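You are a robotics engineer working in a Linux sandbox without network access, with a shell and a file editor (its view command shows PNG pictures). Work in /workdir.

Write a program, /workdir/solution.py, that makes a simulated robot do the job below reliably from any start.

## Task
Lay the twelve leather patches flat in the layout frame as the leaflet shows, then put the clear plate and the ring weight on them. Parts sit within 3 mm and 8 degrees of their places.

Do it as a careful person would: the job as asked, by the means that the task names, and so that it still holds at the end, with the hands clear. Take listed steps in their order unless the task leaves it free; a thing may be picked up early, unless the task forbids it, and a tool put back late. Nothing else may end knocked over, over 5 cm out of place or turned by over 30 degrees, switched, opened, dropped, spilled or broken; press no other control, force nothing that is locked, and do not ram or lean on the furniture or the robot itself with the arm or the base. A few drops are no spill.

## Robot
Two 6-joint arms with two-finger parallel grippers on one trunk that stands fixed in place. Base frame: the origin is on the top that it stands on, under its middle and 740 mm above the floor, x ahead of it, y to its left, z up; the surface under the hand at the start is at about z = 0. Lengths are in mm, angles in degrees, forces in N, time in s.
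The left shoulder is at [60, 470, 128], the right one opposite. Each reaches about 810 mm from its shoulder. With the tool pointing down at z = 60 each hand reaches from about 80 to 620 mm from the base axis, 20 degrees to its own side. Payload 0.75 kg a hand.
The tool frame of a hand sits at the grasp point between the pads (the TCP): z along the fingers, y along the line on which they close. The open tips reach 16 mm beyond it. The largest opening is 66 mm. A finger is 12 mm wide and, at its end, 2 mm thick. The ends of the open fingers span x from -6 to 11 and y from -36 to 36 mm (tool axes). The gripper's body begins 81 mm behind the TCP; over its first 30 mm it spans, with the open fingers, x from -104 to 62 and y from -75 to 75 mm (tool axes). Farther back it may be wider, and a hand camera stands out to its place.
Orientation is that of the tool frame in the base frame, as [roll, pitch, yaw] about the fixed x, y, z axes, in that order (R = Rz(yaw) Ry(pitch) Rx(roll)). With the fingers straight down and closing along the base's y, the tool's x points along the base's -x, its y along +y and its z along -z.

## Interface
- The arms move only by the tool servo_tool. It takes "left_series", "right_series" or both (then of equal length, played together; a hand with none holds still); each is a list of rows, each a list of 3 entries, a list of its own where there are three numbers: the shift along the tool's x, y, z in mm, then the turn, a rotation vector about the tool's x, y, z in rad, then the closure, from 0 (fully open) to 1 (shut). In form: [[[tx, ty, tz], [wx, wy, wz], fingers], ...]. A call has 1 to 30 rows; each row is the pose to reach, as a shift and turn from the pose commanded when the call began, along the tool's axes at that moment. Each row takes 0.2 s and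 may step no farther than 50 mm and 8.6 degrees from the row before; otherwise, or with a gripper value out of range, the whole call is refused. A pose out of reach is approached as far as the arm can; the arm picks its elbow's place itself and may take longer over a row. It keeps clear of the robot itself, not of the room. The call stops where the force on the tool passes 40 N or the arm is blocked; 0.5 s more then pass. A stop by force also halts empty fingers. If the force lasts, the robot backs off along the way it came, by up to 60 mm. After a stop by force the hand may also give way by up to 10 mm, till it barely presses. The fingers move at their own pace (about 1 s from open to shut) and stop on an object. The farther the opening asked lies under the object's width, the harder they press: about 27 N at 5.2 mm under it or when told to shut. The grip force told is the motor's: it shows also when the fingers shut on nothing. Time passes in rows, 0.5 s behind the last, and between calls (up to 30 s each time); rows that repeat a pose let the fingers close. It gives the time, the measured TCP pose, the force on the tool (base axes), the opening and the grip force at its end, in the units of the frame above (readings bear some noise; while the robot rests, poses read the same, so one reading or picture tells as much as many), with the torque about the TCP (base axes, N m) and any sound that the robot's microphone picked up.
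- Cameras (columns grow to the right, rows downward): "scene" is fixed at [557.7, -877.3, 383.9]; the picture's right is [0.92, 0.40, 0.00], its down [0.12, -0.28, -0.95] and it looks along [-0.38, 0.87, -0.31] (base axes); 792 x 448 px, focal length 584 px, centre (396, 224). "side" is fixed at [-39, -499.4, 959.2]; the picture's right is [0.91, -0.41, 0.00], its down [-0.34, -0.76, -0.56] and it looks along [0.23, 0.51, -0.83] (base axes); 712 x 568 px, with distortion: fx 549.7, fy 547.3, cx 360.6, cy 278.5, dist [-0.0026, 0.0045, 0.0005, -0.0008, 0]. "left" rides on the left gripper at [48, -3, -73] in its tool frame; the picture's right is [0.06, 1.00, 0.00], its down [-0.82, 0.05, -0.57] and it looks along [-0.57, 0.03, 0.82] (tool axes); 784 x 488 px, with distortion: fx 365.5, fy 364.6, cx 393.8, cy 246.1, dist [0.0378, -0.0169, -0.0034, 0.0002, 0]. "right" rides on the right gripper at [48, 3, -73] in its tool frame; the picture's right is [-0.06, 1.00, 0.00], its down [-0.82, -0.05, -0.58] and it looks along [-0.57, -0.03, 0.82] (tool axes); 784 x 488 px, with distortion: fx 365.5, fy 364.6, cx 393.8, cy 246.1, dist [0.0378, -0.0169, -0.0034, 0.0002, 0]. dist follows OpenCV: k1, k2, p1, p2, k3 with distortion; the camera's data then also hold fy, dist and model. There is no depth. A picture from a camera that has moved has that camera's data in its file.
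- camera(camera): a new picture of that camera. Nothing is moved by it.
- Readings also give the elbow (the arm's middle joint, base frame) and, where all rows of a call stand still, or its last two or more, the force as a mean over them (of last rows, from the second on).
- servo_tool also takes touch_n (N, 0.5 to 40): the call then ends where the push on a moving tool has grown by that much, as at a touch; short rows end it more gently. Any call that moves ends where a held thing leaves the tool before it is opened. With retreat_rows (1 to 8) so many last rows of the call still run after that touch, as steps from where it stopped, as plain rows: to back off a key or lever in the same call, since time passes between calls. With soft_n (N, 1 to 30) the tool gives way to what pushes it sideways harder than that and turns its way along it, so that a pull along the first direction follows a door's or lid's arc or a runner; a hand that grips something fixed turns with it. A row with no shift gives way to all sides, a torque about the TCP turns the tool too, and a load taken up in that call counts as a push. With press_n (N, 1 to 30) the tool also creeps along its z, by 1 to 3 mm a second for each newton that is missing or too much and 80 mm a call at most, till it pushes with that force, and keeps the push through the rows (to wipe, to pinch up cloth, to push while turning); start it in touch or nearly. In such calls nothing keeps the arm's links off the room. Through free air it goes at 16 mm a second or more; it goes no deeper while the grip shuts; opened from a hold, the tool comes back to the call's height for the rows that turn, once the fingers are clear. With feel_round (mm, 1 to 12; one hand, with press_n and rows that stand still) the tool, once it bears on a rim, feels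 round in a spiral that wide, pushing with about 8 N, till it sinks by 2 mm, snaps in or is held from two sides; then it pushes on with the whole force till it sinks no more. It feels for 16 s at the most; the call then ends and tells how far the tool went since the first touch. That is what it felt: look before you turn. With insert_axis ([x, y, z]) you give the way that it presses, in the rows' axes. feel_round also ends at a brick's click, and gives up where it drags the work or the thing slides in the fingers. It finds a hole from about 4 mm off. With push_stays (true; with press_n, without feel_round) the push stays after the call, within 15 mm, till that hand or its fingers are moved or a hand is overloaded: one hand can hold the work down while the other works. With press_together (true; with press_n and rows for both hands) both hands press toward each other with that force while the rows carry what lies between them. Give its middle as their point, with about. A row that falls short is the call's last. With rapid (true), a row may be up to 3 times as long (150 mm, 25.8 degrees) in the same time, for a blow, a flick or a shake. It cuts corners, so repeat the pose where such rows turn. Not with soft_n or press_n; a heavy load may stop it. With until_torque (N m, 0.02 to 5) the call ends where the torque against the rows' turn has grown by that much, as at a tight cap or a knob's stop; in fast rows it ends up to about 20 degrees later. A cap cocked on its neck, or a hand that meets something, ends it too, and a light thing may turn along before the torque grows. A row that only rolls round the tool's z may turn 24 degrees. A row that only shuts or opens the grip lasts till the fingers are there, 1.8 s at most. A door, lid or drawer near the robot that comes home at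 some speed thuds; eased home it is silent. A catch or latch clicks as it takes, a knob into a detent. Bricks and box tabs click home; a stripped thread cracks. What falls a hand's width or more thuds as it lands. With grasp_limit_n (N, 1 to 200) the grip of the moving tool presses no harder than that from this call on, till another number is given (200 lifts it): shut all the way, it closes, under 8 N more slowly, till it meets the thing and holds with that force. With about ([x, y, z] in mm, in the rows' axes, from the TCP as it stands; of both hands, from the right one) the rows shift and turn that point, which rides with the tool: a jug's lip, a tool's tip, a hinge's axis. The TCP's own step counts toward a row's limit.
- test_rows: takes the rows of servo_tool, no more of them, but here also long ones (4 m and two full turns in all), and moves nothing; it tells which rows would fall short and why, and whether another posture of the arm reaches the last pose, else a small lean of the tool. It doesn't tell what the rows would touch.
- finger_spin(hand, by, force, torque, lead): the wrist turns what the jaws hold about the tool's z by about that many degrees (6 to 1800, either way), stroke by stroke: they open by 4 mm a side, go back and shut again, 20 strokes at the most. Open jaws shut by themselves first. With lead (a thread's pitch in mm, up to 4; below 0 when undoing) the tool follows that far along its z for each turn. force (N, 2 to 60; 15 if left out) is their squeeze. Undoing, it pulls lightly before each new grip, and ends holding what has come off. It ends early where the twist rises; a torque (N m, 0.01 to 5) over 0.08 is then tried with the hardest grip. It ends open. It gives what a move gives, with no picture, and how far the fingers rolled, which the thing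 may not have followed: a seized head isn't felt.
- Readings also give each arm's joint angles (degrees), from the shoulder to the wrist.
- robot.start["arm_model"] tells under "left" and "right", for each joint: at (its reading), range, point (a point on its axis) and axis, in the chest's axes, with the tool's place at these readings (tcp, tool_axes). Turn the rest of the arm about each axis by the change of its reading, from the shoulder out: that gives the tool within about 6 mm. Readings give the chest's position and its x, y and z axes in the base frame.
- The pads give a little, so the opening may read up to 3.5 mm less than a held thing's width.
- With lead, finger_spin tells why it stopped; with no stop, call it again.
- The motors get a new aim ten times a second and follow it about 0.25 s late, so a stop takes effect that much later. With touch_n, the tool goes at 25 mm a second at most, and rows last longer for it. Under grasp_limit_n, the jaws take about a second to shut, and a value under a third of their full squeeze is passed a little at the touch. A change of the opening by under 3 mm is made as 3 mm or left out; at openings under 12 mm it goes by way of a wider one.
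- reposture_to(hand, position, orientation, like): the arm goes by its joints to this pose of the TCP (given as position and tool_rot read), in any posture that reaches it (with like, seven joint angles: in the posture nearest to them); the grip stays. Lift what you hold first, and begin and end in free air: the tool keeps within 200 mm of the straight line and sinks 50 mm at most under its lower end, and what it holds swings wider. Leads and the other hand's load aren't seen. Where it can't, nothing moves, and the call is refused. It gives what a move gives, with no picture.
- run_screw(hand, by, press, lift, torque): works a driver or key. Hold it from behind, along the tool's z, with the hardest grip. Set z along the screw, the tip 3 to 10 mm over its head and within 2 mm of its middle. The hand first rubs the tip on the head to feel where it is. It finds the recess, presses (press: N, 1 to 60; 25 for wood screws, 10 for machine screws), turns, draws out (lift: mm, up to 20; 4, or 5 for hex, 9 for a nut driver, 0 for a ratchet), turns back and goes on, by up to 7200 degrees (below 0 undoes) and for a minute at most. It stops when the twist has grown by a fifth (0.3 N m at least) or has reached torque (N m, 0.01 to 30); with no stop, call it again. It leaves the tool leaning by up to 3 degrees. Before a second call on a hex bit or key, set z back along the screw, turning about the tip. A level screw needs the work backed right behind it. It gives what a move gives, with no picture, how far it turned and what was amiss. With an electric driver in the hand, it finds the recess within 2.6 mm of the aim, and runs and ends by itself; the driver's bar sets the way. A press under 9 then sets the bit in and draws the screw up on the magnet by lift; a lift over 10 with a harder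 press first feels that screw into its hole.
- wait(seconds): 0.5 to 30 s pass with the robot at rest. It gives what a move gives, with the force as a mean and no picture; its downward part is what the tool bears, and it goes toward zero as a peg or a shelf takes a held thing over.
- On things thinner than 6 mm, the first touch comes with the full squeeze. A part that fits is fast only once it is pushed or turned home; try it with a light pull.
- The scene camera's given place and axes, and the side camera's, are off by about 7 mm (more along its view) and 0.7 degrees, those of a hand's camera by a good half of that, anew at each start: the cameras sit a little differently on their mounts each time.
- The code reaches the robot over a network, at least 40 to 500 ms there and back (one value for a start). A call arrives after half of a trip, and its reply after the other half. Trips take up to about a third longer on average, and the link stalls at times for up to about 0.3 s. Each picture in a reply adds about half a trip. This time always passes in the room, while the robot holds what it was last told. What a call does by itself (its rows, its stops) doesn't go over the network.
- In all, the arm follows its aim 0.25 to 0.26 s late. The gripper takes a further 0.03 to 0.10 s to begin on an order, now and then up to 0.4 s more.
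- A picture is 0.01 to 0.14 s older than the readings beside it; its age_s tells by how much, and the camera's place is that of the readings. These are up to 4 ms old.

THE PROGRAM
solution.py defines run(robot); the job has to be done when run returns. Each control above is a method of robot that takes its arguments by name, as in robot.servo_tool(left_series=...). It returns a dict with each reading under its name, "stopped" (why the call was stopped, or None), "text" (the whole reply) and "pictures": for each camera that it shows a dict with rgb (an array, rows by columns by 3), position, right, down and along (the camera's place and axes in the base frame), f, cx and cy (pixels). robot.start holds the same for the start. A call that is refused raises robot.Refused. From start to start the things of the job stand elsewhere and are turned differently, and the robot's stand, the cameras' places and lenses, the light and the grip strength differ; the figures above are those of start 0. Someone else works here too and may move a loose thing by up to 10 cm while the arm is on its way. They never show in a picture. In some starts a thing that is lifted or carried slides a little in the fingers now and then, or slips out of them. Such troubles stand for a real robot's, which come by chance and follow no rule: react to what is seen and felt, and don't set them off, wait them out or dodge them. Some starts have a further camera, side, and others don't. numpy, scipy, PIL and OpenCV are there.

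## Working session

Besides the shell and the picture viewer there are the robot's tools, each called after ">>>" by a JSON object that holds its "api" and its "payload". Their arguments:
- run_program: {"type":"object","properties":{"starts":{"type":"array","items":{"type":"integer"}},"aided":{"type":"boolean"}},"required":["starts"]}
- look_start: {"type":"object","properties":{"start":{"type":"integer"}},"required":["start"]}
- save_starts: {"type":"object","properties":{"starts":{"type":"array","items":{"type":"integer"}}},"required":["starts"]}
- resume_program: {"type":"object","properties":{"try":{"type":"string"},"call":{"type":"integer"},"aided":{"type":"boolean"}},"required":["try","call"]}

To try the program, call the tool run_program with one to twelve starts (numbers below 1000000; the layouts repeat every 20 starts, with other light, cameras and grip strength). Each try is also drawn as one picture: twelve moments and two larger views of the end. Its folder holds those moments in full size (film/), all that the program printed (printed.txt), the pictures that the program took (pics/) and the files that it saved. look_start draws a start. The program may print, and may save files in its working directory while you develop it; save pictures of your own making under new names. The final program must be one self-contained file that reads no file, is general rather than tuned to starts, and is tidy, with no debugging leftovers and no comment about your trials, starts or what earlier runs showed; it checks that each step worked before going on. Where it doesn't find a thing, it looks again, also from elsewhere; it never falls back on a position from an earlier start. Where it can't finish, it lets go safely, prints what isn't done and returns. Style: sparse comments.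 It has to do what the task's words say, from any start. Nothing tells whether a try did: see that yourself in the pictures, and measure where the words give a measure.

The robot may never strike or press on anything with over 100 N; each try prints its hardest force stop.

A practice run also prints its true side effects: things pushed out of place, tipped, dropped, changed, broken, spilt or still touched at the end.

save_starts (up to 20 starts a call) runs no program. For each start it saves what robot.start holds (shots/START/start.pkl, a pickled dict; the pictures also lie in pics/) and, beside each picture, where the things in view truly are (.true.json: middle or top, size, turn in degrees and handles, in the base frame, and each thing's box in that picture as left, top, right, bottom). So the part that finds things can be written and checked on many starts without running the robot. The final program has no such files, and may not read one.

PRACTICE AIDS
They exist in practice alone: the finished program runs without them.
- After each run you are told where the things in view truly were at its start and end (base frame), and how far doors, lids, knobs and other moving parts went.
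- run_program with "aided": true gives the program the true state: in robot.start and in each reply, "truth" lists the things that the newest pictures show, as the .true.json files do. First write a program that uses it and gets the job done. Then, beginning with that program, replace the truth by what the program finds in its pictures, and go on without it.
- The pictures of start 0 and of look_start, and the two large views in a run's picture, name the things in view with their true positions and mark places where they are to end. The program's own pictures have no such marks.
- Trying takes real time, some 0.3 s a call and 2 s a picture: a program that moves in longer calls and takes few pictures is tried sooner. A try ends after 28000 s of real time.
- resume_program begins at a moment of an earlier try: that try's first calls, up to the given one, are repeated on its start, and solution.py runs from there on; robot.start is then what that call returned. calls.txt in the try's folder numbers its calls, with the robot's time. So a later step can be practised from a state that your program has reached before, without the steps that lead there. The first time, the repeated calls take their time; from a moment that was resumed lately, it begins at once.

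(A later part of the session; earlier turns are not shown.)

```bash
cd /workdir && ls && wc -l src/* && cat src/00_head.py src/10_things.py src/20_vision.py
```

```text
arm1.py
e1.py
e2.py
e3.py
e4.py
kin.py
lib0.py
mk.sh
pics
runs
shots
solution.py
src
start0
tmp
   68 src/00_head.py
  119 src/10_things.py
  251 src/20_vision.py
  241 src/30_arm.py
  218 src/40_job.py
   30 src/90_debug.py
  927 total
"""Lay twelve leather patches in the layout frame, then put on the clear plate and the ring weight.

Poses are 4x4 matrices in the base frame, lengths are in mm and angles in degrees. A "shift" is six
numbers: a move, and a turn about the thing's own origin. The hand cameras find every thing by its
edges, and each sighting also calibrates the arm that made it.
"""
import cv2
import numpy as np
from numpy.linalg import inv, norm
from scipy.spatial.transform import Rotation

RAD = np.pi / 180


class Trouble(Exception):
    """A step did not work."""


def turn(vector):
    return cv2.Rodrigues(np.asarray(vector, float) * RAD)[0]


def turn_of(R):
    return Rotation.from_matrix(R).as_rotvec() / RAD


def pose(p=(0, 0, 0), R=np.eye(3)):
    T = np.eye(4)
    T[:3, :3], T[:3, 3] = R, p
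    return T


def level(p, yaw):
    return pose(p, turn([0, 0, yaw]))


def yaw_of(T):
    return np.arctan2(T[1, 0], T[0, 0]) / RAD


def tilt_of(T):
    return np.arccos(np.clip(T[2, 2], -1, 1)) / RAD


def carry(T, points):
    return np.asarray(points) @ T[:3, :3].T + T[:3, 3]


def shifted(T, shift):
    return pose(T[:3, 3] + shift[:3], turn(shift[3:]) @ T[:3, :3])


def shift_between(A, B):
    return np.r_[B[:3, 3] - A[:3, 3], turn_of(B[:3, :3] @ A[:3, :3].T)]


def raised(T, dz):
    return pose([0, 0, dz]) @ T


def unit(v):
    return v / norm(v, axis=-1, keepdims=True)


def spread(move, height, tilt, yaw):
    return np.diag(np.square([move, move, height, tilt, tilt, yaw], dtype=float))


# ---------------------------------------------------------------- the things, as edge models

class Outline:
    """Edge points of a thing, each with the foot of the wall under it and that wall's facing.

    brighter is 1 where the side that the wall faces is known to be the brighter one.
    """

    def __init__(self, rows):
        rows = np.concatenate(rows)
        self.top, self.foot, self.along, self.facing = (rows[:, i:i + 3] for i in (0, 3, 6, 9))
        self.brighter = rows[:, 12]


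def wall(a, b, top, foot, gap=3., skip=3., slope=0., brighter=0):
    """Outline rows of a straight wall from a to b that faces to the right of that way."""
    a, b = np.asarray(a, float), np.asarray(b, float)
    length, along = norm(b - a), unit(b - a)
    facing = np.array([along[1], -along[0]])
    steps = np.linspace(skip, length - skip, max(2, int((length - 2 * skip) / gap) + 1))
    return np.array([[*p, top, *(p + slope * facing), foot, *along, 0, *facing, 0, brighter]
                     for p in a + steps[:, None] * along])


def sides(corners):
    return list(zip(corners, np.roll(corners, -1, axis=0)))


def box(x0, x1, y0, y1):
    return np.array([[x0, y0], [x1, y0], [x1, y1], [x0, y1]], float)


def inset(corners, by):
    """The counter-clockwise polygon with each side moved inward by its own amount."""
    normals = np.array([unit(b - a)[::-1] * [-1, 1] for a, b in sides(corners)])
    offsets = (normals * corners).sum(1) + by
    return np.array([np.linalg.solve(normals[[i - 1, i]], offsets[[i - 1, i]]) for i in range(len(corners))])


class Thing:
    """pose is None until the thing is found; slot is its place in the estimate."""
    colour = None
    smear, faint, stark, probes = 2., .1, .04, 28
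    pose = None
    slot = None


# The frame's x runs from its FRONT label to its back, its y to the left.
FRAME_HALF = (85., 125.)
WELL_HALF = (68., 106.2)
RIM_Z, FLOOR_Z = 16.4, 14.
RIB_TOP, RIB_SLOPE = .62, .51
PATCH_THICK = 4.4
BOARD_Z, PEDESTAL_Z = 9., 17.
LONG_RIBS = [(45.73, 60.26), (4.28, -7.36), (-58.28, -48.82)]
CROSS_RIBS = [[(-20.94, -32.05), (17.70, 29.60)], [(-25.40, -11.08), (33.05, 25.73)],
              [(-23.89, -33.11), (23.82, 7.54)], [(-27.80, -15.94), (21.57, 31.59)]]
CROSS_SPANS = [(55, 105), (0, 55), (-55, 0), (-105, -55)]
COLOURS = [("black", "grey", "brown"), ("red", "black", "grey"), ("brown", "red", "black"), ("black", "grey", "red")]
PATCH_INSET = {True: 2.2, False: 2.4}


def cell_corners(column, row):
    """Rib middles and rim faces round a cell, counter-clockwise, and which of its sides are ribs."""
    def line(a, b):
        return np.cross([*a, 1.], [*b, 1.])
    x, y = WELL_HALF
    lengthwise = [line((-70, a), (70, b)) for a, b in [(y, y), *LONG_RIBS, (-y, -y)]]
    y0, y1 = CROSS_SPANS[column]
    crosswise = [line((a, y0), (b, y1)) for a, b in [(-x, -x), *CROSS_RIBS[column], (x, x)]]
    lines = [lengthwise[column + 1], crosswise[row + 1], lengthwise[column], crosswise[row]]
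    corners = np.array([np.cross(lines[i - 1], lines[i]) for i in range(4)])
    return corners[:, :2] / corners[:, 2:], np.array([column < 3, row < 2, column > 0, row > 0])


class Patch(Thing):
    """Its origin is the middle of its underside; seat is its place in the frame."""
    height = PATCH_THICK

    def __init__(self, column, row):
        shade = COLOURS[column][row]
        self.name = "%s patch of column %d" % (shade, column + 1)
        self.colour = "neutral" if shade in ("black", "grey") else shade
        cell, self.ribbed = cell_corners(column, row)
        self.cell = inset(cell, RIB_TOP * self.ribbed)
        corners = inset(cell, [PATCH_INSET[r] for r in self.ribbed])
        moments = cv2.moments(corners.astype(np.float32))
        middle = np.array([moments["m10"], moments["m01"]]) / moments["m00"]
        self.corners, self.seat = corners - middle, pose([*middle, FLOOR_Z])
        self.edges = Outline([wall(a, b, self.height, 0, gap=2.5) for a, b in sides(self.corners)])
        self.laid = False

    def outline(self, eye):
        return self.edges

    def hull(self):
        return np.array([[*c, z] for c in self.corners for z in (0, self.height)])


class Frame(Thing):
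    name = "layout frame"
    probes = 180
    height = RIM_Z
    corners = box(-FRAME_HALF[0], FRAME_HALF[0], -FRAME_HALF[1], FRAME_HALF[1])

    def __init__(self, patches):
        self.patches = patches
        self.rim = [wall(a, b, RIM_Z, RIM_Z, gap=4) for a, b in sides(self.corners)]
        self.rim += [wall(a, b, RIM_Z, RIM_Z, skip=2) for a, b in sides(box(-82.6, -70.5, -30, 30))]
        self.empty = [[wall(b, a, RIM_Z, FLOOR_Z, skip=5, slope=RIB_SLOPE * rib, brighter=int(rib))
                       for (a, b), rib in zip(sides(p.cell), p.ribbed)] for p in patches]
        self.filled = [[wall(b, a, RIM_Z, RIM_Z, skip=5)
                        for (a, b), rib in zip(sides(p.cell), p.ribbed) if not rib] for p in patches]

    def outline(self, eye):
        cells = [filled if p.laid else empty for p, empty, filled in zip(self.patches, self.empty, self.filled)]
        return Outline(self.rim + sum(cells, []))


# ---------------------------------------------------------------- pictures

# Colours as (log red/green, log blue/green), less the same for the wood of the table.
SHADES = {"wood": (0, .02), "rim": (.11, -.17), "neutral": (-.16, .29), "brown": (.23, -.07),
          "red": (.7, .2), "rib": (.7, .52), "blue": (-.5, .5)}


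def finger_corners(opening):
    """Per finger, in the tool frame: up its outer edge, the tip's three corners, up its inner edge."""
    shape = np.array([[14.69, 14.91, -14], [8.81, 1.44, 16], [8.81, 0, 16], [-1.26, 0, 16], [-12.02, 2.95, -14]])
    return [(shape + [0, opening / 2, 0]) * [1, side, 1] for side in (1, -1)]


def chroma(rgb):
    logs = np.log(rgb + .02)
    return logs[..., ::2] - logs[..., 1:2]


def sample(image, px):
    px = px.astype(np.float32)
    return cv2.remap(image, px[..., 0], px[..., 1], cv2.INTER_LINEAR, borderMode=cv2.BORDER_REPLICATE)


class View:
    """A picture of a hand camera. free marks the pixels that neither the fingers nor their load hide."""

    def __init__(self, picture, arm):
        self.arm = arm
        self.focal = np.array([picture["f"], picture.get("fy", picture["f"])])
        self.centre = np.array([picture["cx"], picture["cy"]])
        self.dist = picture.get("dist", np.zeros(5))
        self.rgb = cv2.GaussianBlur(picture["rgb"].astype(np.float32) / 255, (0, 0), .7)
        self.free = np.zeros(self.rgb.shape[:2], np.uint8)
        self.free[4:-4, 4:-4] = 1
        for outer, *tip, inner in finger_corners(arm.opening + 1):
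            out = [0, np.sign(outer[1]), 0]
            far = [outer + np.multiply(out, 30) + [6, 0, -15], outer + np.multiply(out, 70) + [6, 0, -15]]
            rim = self.pixels(carry(inv(arm.mount), [*far[::-1], outer, *tip, inner]))
            rim = np.vstack([rim, rim[-1] + 3 * (rim[-1] - rim[-2])])
            self.hide(np.vstack([rim, [rim[0, 0], rim[-1, 1]]]))
        self.bright = np.percentile(self.rgb[::4, ::4, 1][self.free[::4, ::4] > 0], 80)
        self.rgb /= self.bright

    @property
    def camera(self):
        return self.arm.camera

    def pixels(self, points):
        xy = np.clip(points[..., :2] / np.maximum(points[..., 2:], 1), -1.5, 1.5)
        x, y = xy[..., 0], xy[..., 1]
        k1, k2, p1, p2, k3 = self.dist
        r = x * x + y * y
        radial = 1 + r * (k1 + r * (k2 + r * k3))
        bent = [x * radial + 2 * p1 * x * y + p2 * (r + 2 * x * x), y * radial + p1 * (r + 2 * y * y) + 2 * p2 * x * y]
        return np.stack(bent, -1) * self.focal + self.centre

    def project(self, points):
        return self.pixels(carry(inv(self.camera), points))

    def hide(self, polygon, margin=4):
        polygon = [polygon.round().astype(np.int32)]
        cv2.fillPoly(self.free, polygon, 0)
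        cv2.polylines(self.free, polygon, True, 0, 2 * margin + 1)

    def hide_thing(self, thing, T):
        self.hide(cv2.convexHull(self.project(carry(T, thing.hull())).astype(np.float32))[:, 0])

    def shows(self, px):
        return cv2.remap(self.free, *np.moveaxis(np.atleast_2d(px.T).T.astype(np.float32)[None], -1, 0),
                         cv2.INTER_NEAREST)[0] > 0

    def wood(self):
        return np.median(chroma(self.rgb[::4, ::4][self.free[::4, ::4] > 0]), 0)

    def shade(self, rgb, name):
        """How surely each colour is of the named shade rather than any other, from 0 to 1."""
        tone = chroma(rgb) - self.arm.wood
        far = {k: norm(tone - np.float32(v), axis=-1) for k, v in SHADES.items()}
        own = far.pop(name)
        return np.clip(.5 + (np.min(list(far.values()), 0) - own) / .12, 0, 1)

    def profiles(self, px, normal, reach, smear):
        """Colours across each edge point, in half pixels, averaged along the edge."""
        steps = np.arange(-reach, reach + .1, .5)
        across = px[:, None] + steps[:, None] * normal[:, None]
        slides = np.linspace(-smear, smear, 2 * int(smear / 1.5) + 1)
        return sum(sample(self.rgb, across + s * (normal[:, ::-1] * [1, -1])[:, None]) for s in slides) / len(slides)


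class Sighting:
    """shift: from the guess to the pose seen; info: how well each direction was seen."""

    def __init__(self, guess, shift, info, agree, count, share):
        self.pose, self.shift, self.info = shifted(guess, shift), shift, info
        self.agree, self.count, self.share = agree, count, share


def edge_candidates(view, thing, T, reach):
    """For each visible edge point: its pixel, normal and place, and the edges near it with their merits.

    Where a wall is in view, an edge in the picture may be its foot or its top, so it counts as either.
    """
    eye = carry(inv(T), view.camera[:3, 3])
    edges = thing.outline(eye)
    wall_seen = ((eye - edges.foot) * edges.facing).sum(1) > 0
    points = carry(T, np.where(wall_seen[:, None], edges.foot, edges.top))
    px, top = view.project(points), view.project(carry(T, edges.top))
    normal = unit((view.project(points + edges.along @ T[:3, :3].T) - px)[:, ::-1] * [1, -1] + 1e-9)
    outward = view.project(points + edges.facing @ T[:3, :3].T) - px
    normal *= np.where((outward * normal).sum(1) < 0, -1, 1)[:, None]
    keep = view.shows(px) & view.shows(top)
    if keep.sum() < 12:
        return None
    px, top, normal, points, brighter = (a[keep] for a in (px, top, normal, points, edges.brighter))
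    crease = np.clip(((px - top) * normal).sum(1), 0, 20)[:, None]
    span = reach + int(crease.max()) + 4
    colours = view.profiles(px, normal, span, thing.smear)
    rise = np.gradient(colours, axis=1) * 2
    strength = np.sqrt(norm(rise, axis=2))
    before, after = np.roll(strength, 1, 1), np.roll(strength, -1, 1)
    place = np.arange(-span, span + .1, .5) + .25 * (before - after) / np.minimum(before + after - 2 * strength, -1e-6)
    strength *= np.where(rise[..., 1] * brighter[:, None] < 0, .2, 1)
    peaks = strength * (strength >= before) * (strength > after)
    own = .25 + .75 * view.shade(colours, thing.colour) if thing.colour else np.ones_like(peaks)

    def beside(values, by):
        columns = np.arange(values.shape[1]) + np.round(2 * by).astype(int)
        return np.take_along_axis(values, np.clip(columns + np.zeros((len(px), 1), int), 0, values.shape[1] - 1), 1)

    as_foot = peaks * beside(own, -crease - 2.5), beside(strength, -crease)
    as_top = peaks * beside(own, np.array(-2.5)) * .9 * (crease > 1) * (brighter[:, None] == 0), beside(strength, crease)
    offsets = np.hstack([place, place + crease])
    clarity = np.hstack([as_foot[0], as_top[0]]) * (abs(offsets) <= reach)
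    merit = clarity * (1 + .5 * np.minimum(np.hstack([as_foot[1], as_top[1]]) / (clarity + 1e-6), 1))
    order = np.argsort(-merit, 1)[:, :8]
    return px, normal, points, keep.mean(), *(np.take_along_axis(a, order, 1) for a in (offsets, merit, clarity))


def track(view, thing, guess, doubt, reaches=(12, 4, 3)):
    """Fit the thing's edges to the picture, starting from a guess with the covariance doubt."""
    shift, prior = np.zeros(6), inv(doubt)
    for reach in reaches:
        T = shifted(guess, shift)
        found = edge_candidates(view, thing, T, reach)
        if found is None:
            return None
        px, normal, points, share, offsets, merit, clarity = found
        moves = [np.broadcast_to(axis, points.shape) for axis in np.eye(3)]
        moves += [np.cross(axis * RAD, points - T[:3, 3]) for axis in np.eye(3)]
        J = np.stack([((view.project(points + .1 * m) - px) * normal).sum(1) * 10 for m in moves], 1)
        step, rows = np.zeros(6), np.arange(len(px))
        for width in np.geomspace(reach, max(reach / 5, .7), 7):
            best = np.argmax(merit * np.exp(-.5 * ((offsets - (J @ step)[:, None]) / (width + .7)) ** 2), 1)
            seen, clear = offsets[rows, best], np.clip((clarity[rows, best] - thing.faint) / .06, 0, 1)
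            weight = clear / (1 + ((seen - J @ step) / width) ** 2) ** 2 / max(1, width / 2) ** 2
            info = J.T @ (J * weight[:, None])
            step = np.linalg.solve(info + prior, J.T @ (weight * seen) - prior @ shift)
        good = clear * (abs(seen - J @ step) < 1)
        shift = shift_between(guess, shifted(T, step))
    result = Sighting(guess, shift, info, good.mean(), good.sum(), share)
    result.debug = (px + normal * np.clip(seen, -9, 9)[:, None], good, seen - J @ step, clarity[rows, best], points, normal)
    return result


def search(view, thing, z, centre, radius, yaws, scales=(1,), keep=4):
    """The likeliest level poses of a thing with its foot at height z, from a top-down copy of the picture."""
    reach = int(norm(thing.corners, axis=1).max() * max(scales) / 2) + 5
    count = int(radius / 2)
    axis = np.arange(-2 * (count + reach), 2 * (count + reach) + 1.)
    ground = np.stack(np.meshgrid(axis + centre[0], axis + centre[1], [z + thing.height], indexing="ij"), -1)[:, :, 0]
    px = view.project(ground).astype(np.float32)
    flat = sample(cv2.GaussianBlur(view.rgb, (0, 0), .8), px)
    free = cv2.remap(view.free, px[..., 0], px[..., 1], cv2.INTER_NEAREST)[::2, ::2] > 0
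    dx, dy = (cv2.Sobel(flat, -1, *order) / 8 for order in ((0, 1), (1, 0)))
    layers = []
    for angle in np.arange(8) * np.pi / 8:
        c, s = np.float32(np.cos(angle)), np.float32(np.sin(angle))
        across = np.maximum(norm(dx * c + dy * s, axis=2) - norm(dy * c - dx * s, axis=2), 0)
        across = cv2.GaussianBlur(cv2.dilate(np.sqrt(np.minimum(across / thing.stark, 1)), np.ones((3, 3))), (0, 0), 1.2)
        layers.append(np.where(free, across[::2, ::2], np.float32(.35)))
    edges = thing.outline(carry(inv(pose([*centre, z])), view.camera[:3, 3]))
    pick = slice(None, None, max(1, len(edges.top) // thing.probes))
    spots, facing = edges.top[pick, :2], np.arctan2(edges.facing[pick, 1], edges.facing[pick, 0])
    if thing.colour:
        shade = np.where(free, view.shade(flat[::2, ::2], thing.colour), .5).astype(np.float32)
        layers += [shade, -shade / 2]
        outward = edges.facing[pick, :2]
        spots = np.vstack([spots, spots - 3 * outward, spots + 5 * outward])
    size = 2 * count + 1
    best, which, trials = np.full((size, size), -9, np.float32), np.zeros((size, size), int), []
    for scale in scales:
        for yaw in yaws:
            kinds = np.round((facing + yaw * RAD) * 8 / np.pi).astype(int) % 8
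            kinds = np.r_[kinds, np.repeat([8, 9], len(kinds))]
            total = np.zeros((size, size), np.float32)
            for (i, j), kind in zip(np.round(spots @ turn([0, 0, yaw])[:2, :2].T * scale / 2).astype(int) + reach, kinds):
                total += layers[kind][i:i + size, j:j + size]
            total /= len(facing)
            which[total > best] = len(trials)
            best = np.maximum(best, total)
            trials.append((scale, yaw))
    found, eye = [], view.camera[:3, 3]
    for _ in range(keep):
        i, j = np.unravel_index(best.argmax(), best.shape)
        scale, yaw = trials[which[i, j]]
        top = eye + ([centre[0] + 2 * (i - count), centre[1] + 2 * (j - count), z + thing.height] - eye) / scale
        found.append((best[i, j], level(top - [0, 0, thing.height], yaw)))
        best[max(i - 4, 0):i + 5, max(j - 4, 0):j + 5] = -9
    return found


def find_mount(pictures, arm):
    """The camera's true place on the hand, from the outline of the open fingers."""
    view = View(dict(pictures[0], rgb=np.max([p["rgb"] for p in pictures], 0)), arm)
    view.rgb = np.log(view.rgb.mean(2) + .1)
    points, along = [], []
    for (e, d, a, b, c), side in zip(finger_corners(arm.opening), (1, -1)):
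        for p, q in ((e, d), (a, b), (b, c)):
            points += [p + (q - p) * f for f in np.linspace(.12, .88, 12)]
            along += [unit(q - p) * side] * 12
    points, along = np.array(points), np.array(along)

    def outline(shift):
        T = inv(shifted(arm.mount, shift))
        px = view.pixels(carry(T, points))
        return px, unit((view.pixels(carry(T, points + along)) - px)[:, ::-1] * [-1, 1])

    def contrast(shift):
        px, normal = outline(shift)
        outside, inside = sample(view.rgb, np.array([px + 5 * normal, px - 5 * normal]))
        return np.clip(outside - inside, 0, .5).mean()

    axis = np.arange(-14, 14.1, 2)
    shift = max((np.r_[x, y, z, 0, 0, 0] for x in axis for y in axis for z in axis), key=contrast)
    view.rgb, prior = np.exp(view.rgb), inv(spread(5, 5, .3, .3))
    for reach in (10, 6, 4, 3, 3):
        px, normal = outline(shift)
        J = np.stack([((outline(shift + .01 * e)[0] - px) * normal).sum(1) * 100 for e in np.eye(6)], 1)
        grey = view.profiles(px, normal, reach + 1, 2)
        rise, rows = grey[:, 2:] - grey[:, :-2], np.arange(len(px))
        best = np.argmax(rise[:, 1:-1], 1) + 1
        a, b, c = (rise[rows, best + i] for i in (-1, 0, 1))
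        seen = (best - 1) / 2 - reach + np.clip(.25 * (a - c) / np.minimum(a - 2 * b + c, -1e-6), -.5, .5)
        step = np.zeros(6)
        for width in np.geomspace(reach, reach / 6, 5):
            weight = 4 / (1 + ((seen - J @ step) / width) ** 2) ** 2
            step = np.linalg.solve(J.T @ (J * weight[:, None]) + prior, J.T @ (weight * seen) - prior @ shift)
        shift = shift + step
    return shifted(arm.mount, shift), np.mean(abs(seen - J @ step) < .7)
```

```bash
cd /workdir && cat src/30_arm.py src/40_job.py src/90_debug.py mk.sh
```

```text
# ---------------------------------------------------------------- the arms

SHOULDER = np.array([60., 470., 128.])
UPPER_ARM, FOREARM, HAND = np.array([59.55, 0, 300.]), 300., 199.8
UPPER_LEAN = np.arctan2(UPPER_ARM[0], UPPER_ARM[2])
TOOL_AXES = np.array([[0, 0, 1.], [0, 1, 0], [-1, 0, 0]])
DOWN = np.diag([-1., 1., -1.])
TIPS = np.array([3.8, 0, 16.])
FULL_OPENING = 66.
BACK_ROOM = 103.
WINDUP = 2.5
# An arm's errors: six joint offsets, six ways to flex, a shift of the camera, a move of the shoulder.
ARM_DOUBT = np.r_[[2.] * 6, [.9] * 6, [.35] * 3, [.15] * 3, [.8] * 3]


def forward(q, side):
    """The tool's pose at six joint angles; side is 1 for the left arm and -1 for the right one."""
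    R = turn([0, 0, -side * q[0]]) @ turn([0, q[1], 0])
    elbow = SHOULDER * [1, side, 1] + R @ UPPER_ARM
    R = R @ turn([0, q[2] - 90, 0])
    wrist = elbow + R[:, 0] * FOREARM
    R = R @ turn([-side * q[3], 0, 0]) @ turn([0, q[4], 0]) @ turn([-side * q[5], 0, 0])
    return pose(wrist + R[:, 0] * HAND, R @ TOOL_AXES)


def backward(T, side):
    wrist = T[:3, 3] - T[:3, 2] * HAND - SHOULDER * [1, side, 1]
    upper, out = norm(UPPER_ARM), norm(wrist[:2])
    bend = np.arccos(np.clip((wrist @ wrist - upper ** 2 - FOREARM ** 2) / (2 * upper * FOREARM), -1, 1))
    swing = np.arctan2(wrist[1], wrist[0]) / RAD
    lift = np.arctan2(out, wrist[2]) - np.arctan2(FOREARM * np.sin(bend), upper + FOREARM * np.cos(bend))
    M = (turn([0, 0, swing]) @ turn([0, (lift + bend) / RAD - 90, 0])).T @ T[:3, :3] @ TOOL_AXES.T
    rest = [lift - UPPER_LEAN, bend + UPPER_LEAN, -side * np.arctan2(M[1, 0], -M[2, 0]),
            np.arccos(np.clip(M[0, 0], -1, 1)), -side * np.arctan2(M[0, 1], M[0, 2])]
    return np.r_[-side * swing, np.array(rest) / RAD]


def joint_error(q, errors):
    upper, fore = np.sin(q[1] * RAD + UPPER_LEAN), np.sin((q[1] + q[2]) * RAD)
    hand = forward(np.r_[0, q[1:]], 1)[0, 2]
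    flex = errors[6:12] * [upper, fore, hand, fore, hand, hand]
    return errors[:6] + [0, flex[:3].sum(), flex[3:5].sum(), 0, flex[5], 0]


def true_tool(q, side, errors):
    return pose(errors[18:21]) @ forward(q + joint_error(q, errors), side)


def lever(q):
    return norm(UPPER_ARM) * np.sin(q[1] * RAD + UPPER_LEAN) + FOREARM * np.sin((q[1] + q[2]) * RAD)


def sag(q):
    return np.array([0, .0025 * lever(q), .4, 0, 0, 0])


def play(q):
    return np.array([.15, .25 + .0017 * lever(q), .38, .1, .22, .13])


class Estimate:
    """A Kalman filter over the errors of both arms and the poses of the things."""

    def __init__(self, things):
        self.things = things
        size = len(ARM_DOUBT)
        self.errors = np.zeros(2 * size)
        self.arm_slots = {1: slice(0, size), -1: slice(size, 2 * size)}
        for i, thing in enumerate(things):
            thing.slot = slice(2 * size + 6 * i, 2 * size + 6 * i + 6)
        self.P = np.diag(np.r_[ARM_DOUBT, ARM_DOUBT, np.ones(6 * len(things))] ** 2)

    def put(self, thing, T, doubt):
        thing.pose = T
        self.P[thing.slot], self.P[:, thing.slot] = 0, 0
        self.P[thing.slot, thing.slot] = doubt

    def loosen(self, thing, move, yaw):
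        self.P[thing.slot, thing.slot] += spread(move, 0, 0, yaw)

    def effect(self, arm, point):
        """How each error of the arm shifts a point that rides with its camera."""
        H, errors, here = np.zeros((6, len(self.P))), arm.errors, pose(point)
        local = inv(arm.camera) @ here
        for i, step in enumerate(np.eye(len(errors)) * .01):
            H[:, arm.slot.start + i] = shift_between(here, arm.camera_with(errors + step) @ local) * 100
        return H

    def expect(self, arm, thing):
        H = -self.effect(arm, thing.pose[:3, 3])
        H[:, thing.slot] = np.eye(6)
        return H, H @ self.P @ H.T + arm.unmodelled

    def learn(self, arm, thing, sighting):
        H, S = self.expect(arm, thing)
        gain = self.P @ H.T
        step = gain @ np.linalg.solve(S, shift_between(thing.pose, sighting.pose))
        self.P -= gain @ sighting.info @ inv(np.eye(6) + S @ sighting.info) @ gain.T
        self.P = (self.P + self.P.T) / 2
        self.P[arm.slot, arm.slot] += np.diag((ARM_DOUBT * .012) ** 2)
        self.errors += step[:len(self.errors)]
        for other in self.things:
            if other.pose is not None:
                other.pose = shifted(other.pose, step[other.slot])


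class Arm:
    """One arm. Its poses are true ones: the readings, corrected by the estimate of its errors."""

    def __init__(self, robot, name, estimate):
        self.robot, self.name, self.estimate = robot, name, estimate
        self.side = 1 if name == "left" else -1
        self.slot = estimate.arm_slots[self.side]
        self.read(robot.start)
        picture = robot.start["pictures"][name]
        axes = np.array([picture[k] for k in ("right", "down", "along")]).T
        self.mount = inv(forward(self.q, self.side)) @ pose(picture["position"], Rotation.from_matrix(axes).as_matrix())
        self.wood = np.zeros(2, np.float32)
        self.unmodelled = spread(.3, .3, .1, .1)
        self.aim, self.lag, self.closure = self.q.copy(), np.zeros(6), 0.

    def read(self, reply):
        R = Rotation.from_euler("xyz", reply[self.name + "_tool_rot"], degrees=True).as_matrix()
        self.q = backward(pose(reply[self.name + "_position"], R), self.side)
        self.opening = reply[self.name + "_gripper_width"]
        self.known = None

    @property
    def errors(self):
        return self.estimate.errors[self.slot]

    @property
    def tool(self):
        return true_tool(self.q, self.side, self.errors)

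    def camera_with(self, errors):
        return true_tool(self.q, self.side, errors) @ shifted(self.mount, errors[12:18])

    @property
    def camera(self):
        key = (self.errors.tobytes(), self.mount.tobytes())
        if self.known is None or self.known[0] != key:
            self.known = key, self.camera_with(self.errors)
        return self.known[1]

    def joints_for(self, T):
        true = q = backward(pose(-self.errors[18:21]) @ T, self.side)
        for _ in range(3):
            q = true - joint_error(q, self.errors)
        return q

    def reaches(self, T, bend=36):
        q = self.joints_for(T)
        return q[2] > bend and 12 < q[4] < 120 and abs(q[3]) < 80 and abs(q[5]) < 166

    def within_reach(self, T):
        inward = -unit(np.r_[T[:2, 3] - SHOULDER[:2] * [1, self.side], 0])
        while self.joints_for(T)[2] < 40:
            T = pose(5 * inward) @ T
        return T

    def off_the_wall(self, T):
        """T, leaned as far as needed to keep the upper arm from swinging out behind the shoulder."""
        outward = unit(np.r_[T[:2, 3] - SHOULDER[:2] * [1, self.side], 0])
        for _ in range(60):
            swing, lift = self.joints_for(T)[:2] * RAD
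            if (20 - UPPER_ARM[2] * np.sin(lift)) * np.sin(swing) + 30 * np.cos(swing) < BACK_ROOM:
                break
            T = shifted(T, np.r_[0, 0, 0, np.cross([0, 0, .5], outward)])
        return T

    def send(self, aims, **options):
        origin = inv(forward(self.aim, self.side))
        rows = [origin @ forward(q, self.side) for q in aims]
        rows = [[T[:3, 3].tolist(), (turn_of(T[:3, :3]) * RAD).tolist(), self.closure] for T in rows]
        reply = self.robot.servo_tool(**{self.name + "_series": rows}, **options)
        self.read(reply)
        self.aim = aims[-1]
        if reply["stopped"] and "commanded pose is now the measured" in reply["stopped"]:
            self.aim = self.q.copy()
        return reply["stopped"]

    def follow(self, path):
        """Run through joint angles, aiming beyond them by the play and the sag of the joints."""
        bias = np.clip(self.q - self.aim + self.lag - sag(self.q), -WINDUP, WINDUP)
        lag, last, aims = self.lag, self.q, []
        for q in path:
            lag = np.clip(lag + (q - last) * play(q) / .05, -play(q), play(q))
            aims.append(q + lag - sag(q) - bias)
            last = q
        for i in range(0, len(aims), 24):
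            stopped = self.send(aims[i:i + 24])
            if stopped:
                self.lag = np.zeros(6)
                raise Trouble("%s arm: %s" % (self.name, stopped))
        self.lag = np.clip(lag + last - self.q, -play(last), play(last))

    def move(self, *goals, step=28.):
        """Straight lines through the goals, the wrist rolling by the way that is open to it."""
        path, here, q0 = [], self.tool, self.q
        for goal in goals:
            if not self.reaches(goal, bend=18):
                raise Trouble("the %s arm cannot reach %s" % (self.name, goal[:3, 3].round()))
            q1 = self.joints_for(goal)
            lean = np.cross(here[:3, 2], goal[:3, 2])
            lean = lean * np.arcsin(min(norm(lean), 1)) / max(norm(lean), 1e-9) / RAD
            turning = norm(lean) + abs(q1[5] - q0[5] - q1[0] + q0[0]) + abs(q1[3] - q0[3]) / 2
            count = int(max(norm(goal[:3, 3] - here[:3, 3]) / step, turning / 5, abs(q1 - q0).max() / 6)) + 1
            for part in np.arange(1, count + 1) / count:
                q = self.joints_for(self.off_the_wall(shifted(here, np.r_[goal[:3, 3] - here[:3, 3], lean] * part)))
                path.append(np.r_[q[:5], q0[5] + (q1[5] - q0[5]) * part])
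            here, q0 = goal, q1
        self.follow(path)

    def settle(self, goal, across=1., height=1., angle=1., tries=8, point=TIPS):
        """Correct by the readings till a point of the tool is at its place in the goal."""
        for attempt in range(tries + 1):
            miss = shift_between(self.tool @ pose(point), goal @ pose(point))
            if norm(miss[:2]) < across and abs(miss[2]) < height and abs(miss[5]) < angle and norm(miss[3:5]) < 1.2:
                return True
            if attempt == tries:
                return False
            if norm(miss[:2]) < 2 and abs(miss[2]) < height and norm(miss[3:5]) < .8:
                self.follow([self.by_wrist(miss, point)])
            else:
                self.move(goal, step=8.)

    def by_wrist(self, miss, point):
        """Joint angles that mend a small miss with the wrist alone, which is finer than the arm."""
        here = self.tool @ pose(point)
        J = [shift_between(here, true_tool(self.q + e, self.side, self.errors) @ pose(point)) for e in np.eye(6)[3:] * .1]
        return self.q + np.r_[0, 0, 0, .1 * np.linalg.solve(np.array(J).T[[0, 1, 5]], miss[[0, 1, 5]])]

    def grip(self, opening, **options):
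        self.closure = float(np.clip(1 - opening / FULL_OPENING, 0, 1))
        self.send([self.aim] * 2, **options)

    def look(self):
        return View(self.robot.camera(camera=self.name)["pictures"][self.name], self)


# ---------------------------------------------------------------- the job

CARRY_Z = 46.


def hand_pose(tips, yaw=0., pitch=0.):
    """The tool pointing down with its fingertips there; a pitch below 0 makes the camera look more steeply."""
    return pose(tips, turn([0, 0, yaw]) @ turn([0, -pitch, 0]) @ DOWN) @ pose(-TIPS)


def tips_of(T):
    return carry(T, TIPS)


def at_height(T, z):
    return raised(T, z - tips_of(T)[2])


def room_inside(polygon, points):
    """How far each point lies inside a counter-clockwise convex polygon; below 0 when outside."""
    return np.min([(points - a) @ (unit(b - a)[::-1] * [-1, 1]) for a, b in sides(polygon)], 0)


def patch_grips(patch):
    """Ways to hold a patch by two opposite edges: (cost, tool pose in the patch's frame, width)."""
    edges, grips = sides(patch.corners), []
    for flat in range(4):
        (a, b), (c, d) = edges[flat], edges[flat - 2]
        near, far = unit(b - a)[::-1] * [1, -1], unit(d - c)[::-1] * [1, -1]
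        wedge = np.arccos(-near @ far) / RAD
        if flat not in (2, 3):
            continue
        ends = np.array([near * (a @ near), -near * (c @ far) / (-near @ far)])
        width = norm(ends[0] - ends[1]) + 5 * np.tan(wedge * RAD)
        for sign in (1, -1):
            yaw = np.arctan2(-sign * near[0], sign * near[1]) / RAD
            cost = wedge + 4 * max(width - 56, 0) + abs(yaw) / 8
            grips.append((cost, hand_pose([*ends.mean(0), 0], yaw), width))
    return sorted(grips, key=lambda grip: grip[0])


class Job:
    def __init__(self, robot):
        self.robot = robot
        self.patches = [Patch(column, row) for column in range(4) for row in range(3)]
        self.frame = Frame(self.patches)
        self.estimate = Estimate([self.frame, *self.patches])
        self.arms = [Arm(robot, name, self.estimate) for name in ("right", "left")]
        self.pedestals = []

    def sight(self, view, thing, reaches=(10, 4, 3)):
        """Follow a thing from where it should be. Gives its pose as this picture shows it, or None."""
        doubt = self.estimate.expect(view.arm, thing)[1]
        seen = track(view, thing, thing.pose, doubt, reaches)
        if not seen or seen.agree < .7 or seen.share < .15:
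            return None
        if seen.shift @ inv(doubt) @ seen.shift > 30:
            self.estimate.loosen(thing, 10, 5)
        return self.accept(view, thing, seen)

    def accept(self, view, thing, seen):
        local = inv(view.camera) @ seen.pose
        self.estimate.learn(view.arm, thing, seen)
        return view.camera @ local

    def discover(self, view, thing, z, centre, radius):
        is_frame = thing is self.frame
        yaws, scales = (range(-36, 37, 3), (.92, .96, 1, 1.04, 1.08)) if is_frame else (range(0, 360, 6), (1,))
        doubt = spread(6, 8, 3, 3) if is_frame else spread(3, 2, .5, 4)
        trials = [track(view, thing, T, doubt, (16, 8, 4, 3) if is_frame else (6, 3, 3))
                  for score, T in search(view, thing, z, centre, radius, yaws, scales) if score > (.5 if is_frame else 1.3)]
        seen = max([t for t in trials if t and t.share > (.25 if is_frame else .75)], key=lambda t: t.agree, default=None)
        if not seen or seen.agree < .75:
            return None
        self.estimate.put(thing, level([*seen.pose[:2, 3], z], yaw_of(seen.pose)), spread(50, .2, .05, 20))
        return self.accept(view, thing, seen)

    def see(self, view, thing):
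        return next((T for T in [self.sight(view, thing)] if T is not None), None) if thing.pose is not None else None

    def see_frame(self, view):
        T = self.see(view, self.frame)
        if T is None:
            centre = (280, 20) if self.frame.pose is None else self.frame.pose[:2, 3]
            T = self.discover(view, self.frame, 0, centre, 140)
        if T is None:
            raise Trouble("frame not seen")
        return T

    def travel(self, arm, goal):
        here = arm.tool
        low = [raised(T, max(0, CARRY_Z - tips_of(T)[2])) for T in (here, goal)]
        arm.move(*([low[0]] if tips_of(here)[2] < CARRY_Z - 5 else []), low[1], *([goal] if tips_of(goal)[2] < CARRY_Z else []))

    def park(self, arm):
        self.travel(arm, hand_pose([280, 300 * arm.side, 130]))

    def use(self, arm):
        for other in self.arms:
            if other is not arm and other.tool[1, 3] * other.side < 260:
                self.park(other)

    def survey(self, arm):
        self.use(arm)
        arm.mount, fit = find_mount([self.robot.start["pictures"][arm.name]], arm)
        self.travel(arm, arm.within_reach(hand_pose([290, 20, 150], 0, -15)))
        view = arm.look()
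        arm.wood = view.wood()
        self.see_frame(view)
        for place, yaw, pitch in (((-10, 0, 70), 0, 0), ((0, 110 * arm.side, 90), -50 * arm.side, 0)):
            self.travel(arm, arm.within_reach(hand_pose(carry(self.frame.pose, place), yaw, pitch)))
            self.see_frame(arm.look())
        for x in (240, 320):
            self.travel(arm, hand_pose([x, 310 * arm.side, 150], 0, -10))
            view = arm.look()
            for patch in self.patches:
                if patch.pose is None and self.discover(view, patch, PEDESTAL_Z, (x, 310 * arm.side), 180) is not None:
                    self.pedestals.append(patch.pose[:2, 3])

    def measure_hold(self, view, thing, hold, doubt):
        arm = view.arm
        seen = track(view, thing, arm.tool @ hold, doubt, (16, 8, 4, 3))
        if not seen or seen.agree < .6:
            raise Trouble("not held")
        return inv(arm.tool) @ seen.pose

    def pick(self, arm, patch, grip, width):
        arm.closure = max(0., 1 - (width + 14) / FULL_OPENING)
        self.travel(arm, arm.off_the_wall(at_height(patch.pose @ grip, CARRY_Z + 4)))
        view = arm.look()
        T = self.sight(view, patch)
        if T is None:
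            T = self.discover(view, patch, patch.pose[2, 3], patch.pose[:2, 3], 110)
        if T is None:
            raise Trouble("patch not seen")
        T = patch.pose
        goal = arm.off_the_wall(raised(T @ grip, -.8 if T[2, 3] > 12 else .5))
        arm.move(raised(goal, 10), step=12.)
        arm.settle(raised(goal, 10), 1.5, 2.5, 1.5)
        arm.settle(goal, 1., .6, 1.)
        arm.grip(0, grasp_limit_n=12)
        hold = inv(arm.tool) @ T
        arm.move(at_height(arm.tool, CARRY_Z), step=12.)
        return self.measure_hold(arm.look(), patch, hold, spread(2, 1.5, 3, 5))

    def release(self, arm, opening):
        arm.grip(opening)
        arm.move(raised(arm.tool, 8), at_height(arm.tool, CARRY_Z + 4), step=12.)

    def lay(self, arm, patch, hold, width):
        self.travel(arm, at_height(self.frame.pose @ patch.seat @ inv(hold), CARRY_Z))
        for attempt in range(4):
            view = arm.look()
            hold = self.measure_hold(view, patch, hold, spread(.5, .3, .5, .7))
            view.hide_thing(patch, arm.tool @ hold)
            seat = self.see_frame(view) @ patch.seat
            goal = seat @ inv(hold)
            goal = raised(goal, seat[2, 3] + 3.6 - min(tips_of(goal)[2], seat[2, 3]))
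            miss = shift_between(arm.tool @ hold, goal @ hold)
            print("   miss", miss)
            if norm(miss[:2]) < .55 and abs(miss[2]) < 1.2 and abs(miss[5]) < .6:
                break
            if attempt == 0:
                arm.move(raised(goal, 7), step=12.)
                arm.settle(raised(goal, 7), 1.2, 2.5, 1.5, point=hold[:3, 3])
            arm.settle(goal, .35, .9, .35, point=hold[:3, 3])
        self.release(arm, width + 3)
        patch.laid = True
        view = arm.look()
        seat = self.see_frame(view) @ patch.seat
        seen = track(view, patch, seat, spread(1, .5, 1.5, 2), (6, 3, 3))
        print("   laid", seen.agree, shift_between(pose(), inv(seat) @ seen.pose),
              room_inside(patch.cell, carry(patch.seat @ inv(seat) @ seen.pose, patch.hull())[:, :2]).min())
        patch.pose = None

    def relay_spot(self):
        spots = np.array([[x, y] for x in range(40, 470, 10) for y in range(-130, 140, 10)], float)
        room = [-room_inside(self.frame.corners, carry(inv(self.frame.pose), np.c_[spots, np.zeros(len(spots))])[:, :2]) - 50,
                norm(spots, axis=1) - 115, *[norm(spots - p, axis=1) - 100 for p in self.pedestals],
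                *[560 - norm(spots - SHOULDER[:2] * [1, side], axis=1) for side in (1, -1)]]
        return spots[np.argmax(np.min(room, 0))]

    def do_patch(self, patch):
        while not patch.laid:
            seat = self.frame.pose @ patch.seat
            grips = patch_grips(patch)
            options = [(arm, g, w) for c, g, w in grips for arm in self.arms if arm.reaches(patch.pose @ g)]
            direct = [o for o in options if o[0].reaches(raised(seat @ o[1], 30))]
            arm, grip, width = (direct or options)[0]
            print(patch.name, arm.name, "direct" if direct else "relay", round(width, 1))
            self.use(arm)
            hold = self.pick(arm, patch, grip, width)
            print("   hold", shift_between(pose(), grip @ hold), arm.opening)
            if direct:
                self.lay(arm, patch, hold, width)
            else:
                goal = level([*self.relay_spot(), 0], yaw_of(seat)) @ inv(hold)
                goal = raised(goal, 1 - min(tips_of(goal)[2], 0))
                self.travel(arm, raised(goal, 10))
                arm.settle(goal, 3, .9, 3)
                T = arm.tool @ hold
                self.release(arm, width + 12)
                self.estimate.put(patch, level([*T[:2, 3], 0], yaw_of(T)), spread(2, .2, .05, 3))


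def run(robot):
    job = Job(robot)
    for arm in job.arms:
        job.survey(arm)
    print([None if p.pose is None else p.pose[:2, 3].round() for p in job.patches])
    for patch in job.patches:
        job.do_patch(patch)
    arm = job.arms[1]
    job.use(arm)
    for x, z in ((0, 120), (0, 60), (50, 60)):
        job.travel(arm, hand_pose(carry(job.frame.pose, [x, 0, z]), 0, -10))
        job.see_frame(arm.look())
    job.park(arm)


# ================= debug wrapper
import pickle, traceback
np.set_printoptions(precision=2, suppress=True, linewidth=200)
_run = run
class _Log:
    def __init__(s, robot):
        s.r, s.start, s.Refused, s.log, s.n = robot, robot.start, robot.Refused, [], 0
        s.log.append(('start', None, s.strip(robot.start)))
    def strip(s, d):
        d = dict(d); d['pictures'] = {k: {a: b for a, b in v.items() if a != 'rgb'} for k, v in d.get('pictures', {}).items()}; d.pop('text', None)
        return d
    def __getattr__(s, name):
        def f(**kw):
            d = getattr(s.r, name)(**kw); s.n += 1; s.log.append((name, kw, s.strip(d)))
            if name == 'camera': print('      [pic %d]' % s.n)
            elif d.get('stopped'): print('      [call %d] %s' % (s.n, d['stopped']))
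            return d
        return f
_settle = Arm.settle
def _s(self, goal, *a, **k):
    n = self.robot.n; ok = _settle(self, goal, *a, **k); p = pose(k.get('point', TIPS))
    print('      settle', ok, self.robot.n - n, shift_between(self.tool @ p, goal @ p)); return ok
Arm.settle = _s
def run(robot):
    L = _Log(robot)
    try: _run(L)
    except Exception: traceback.print_exc(file=__import__('sys').stdout)
    finally: pickle.dump(L.log, open('log.pkl', 'wb'))
#!/bin/bash
# mk.sh [final]
cd /workdir; if [ "$1" = final ]; then cat src/[0-8]*.py > solution.py; else cat src/[0-9]*.py $1 > solution.py; fi
```

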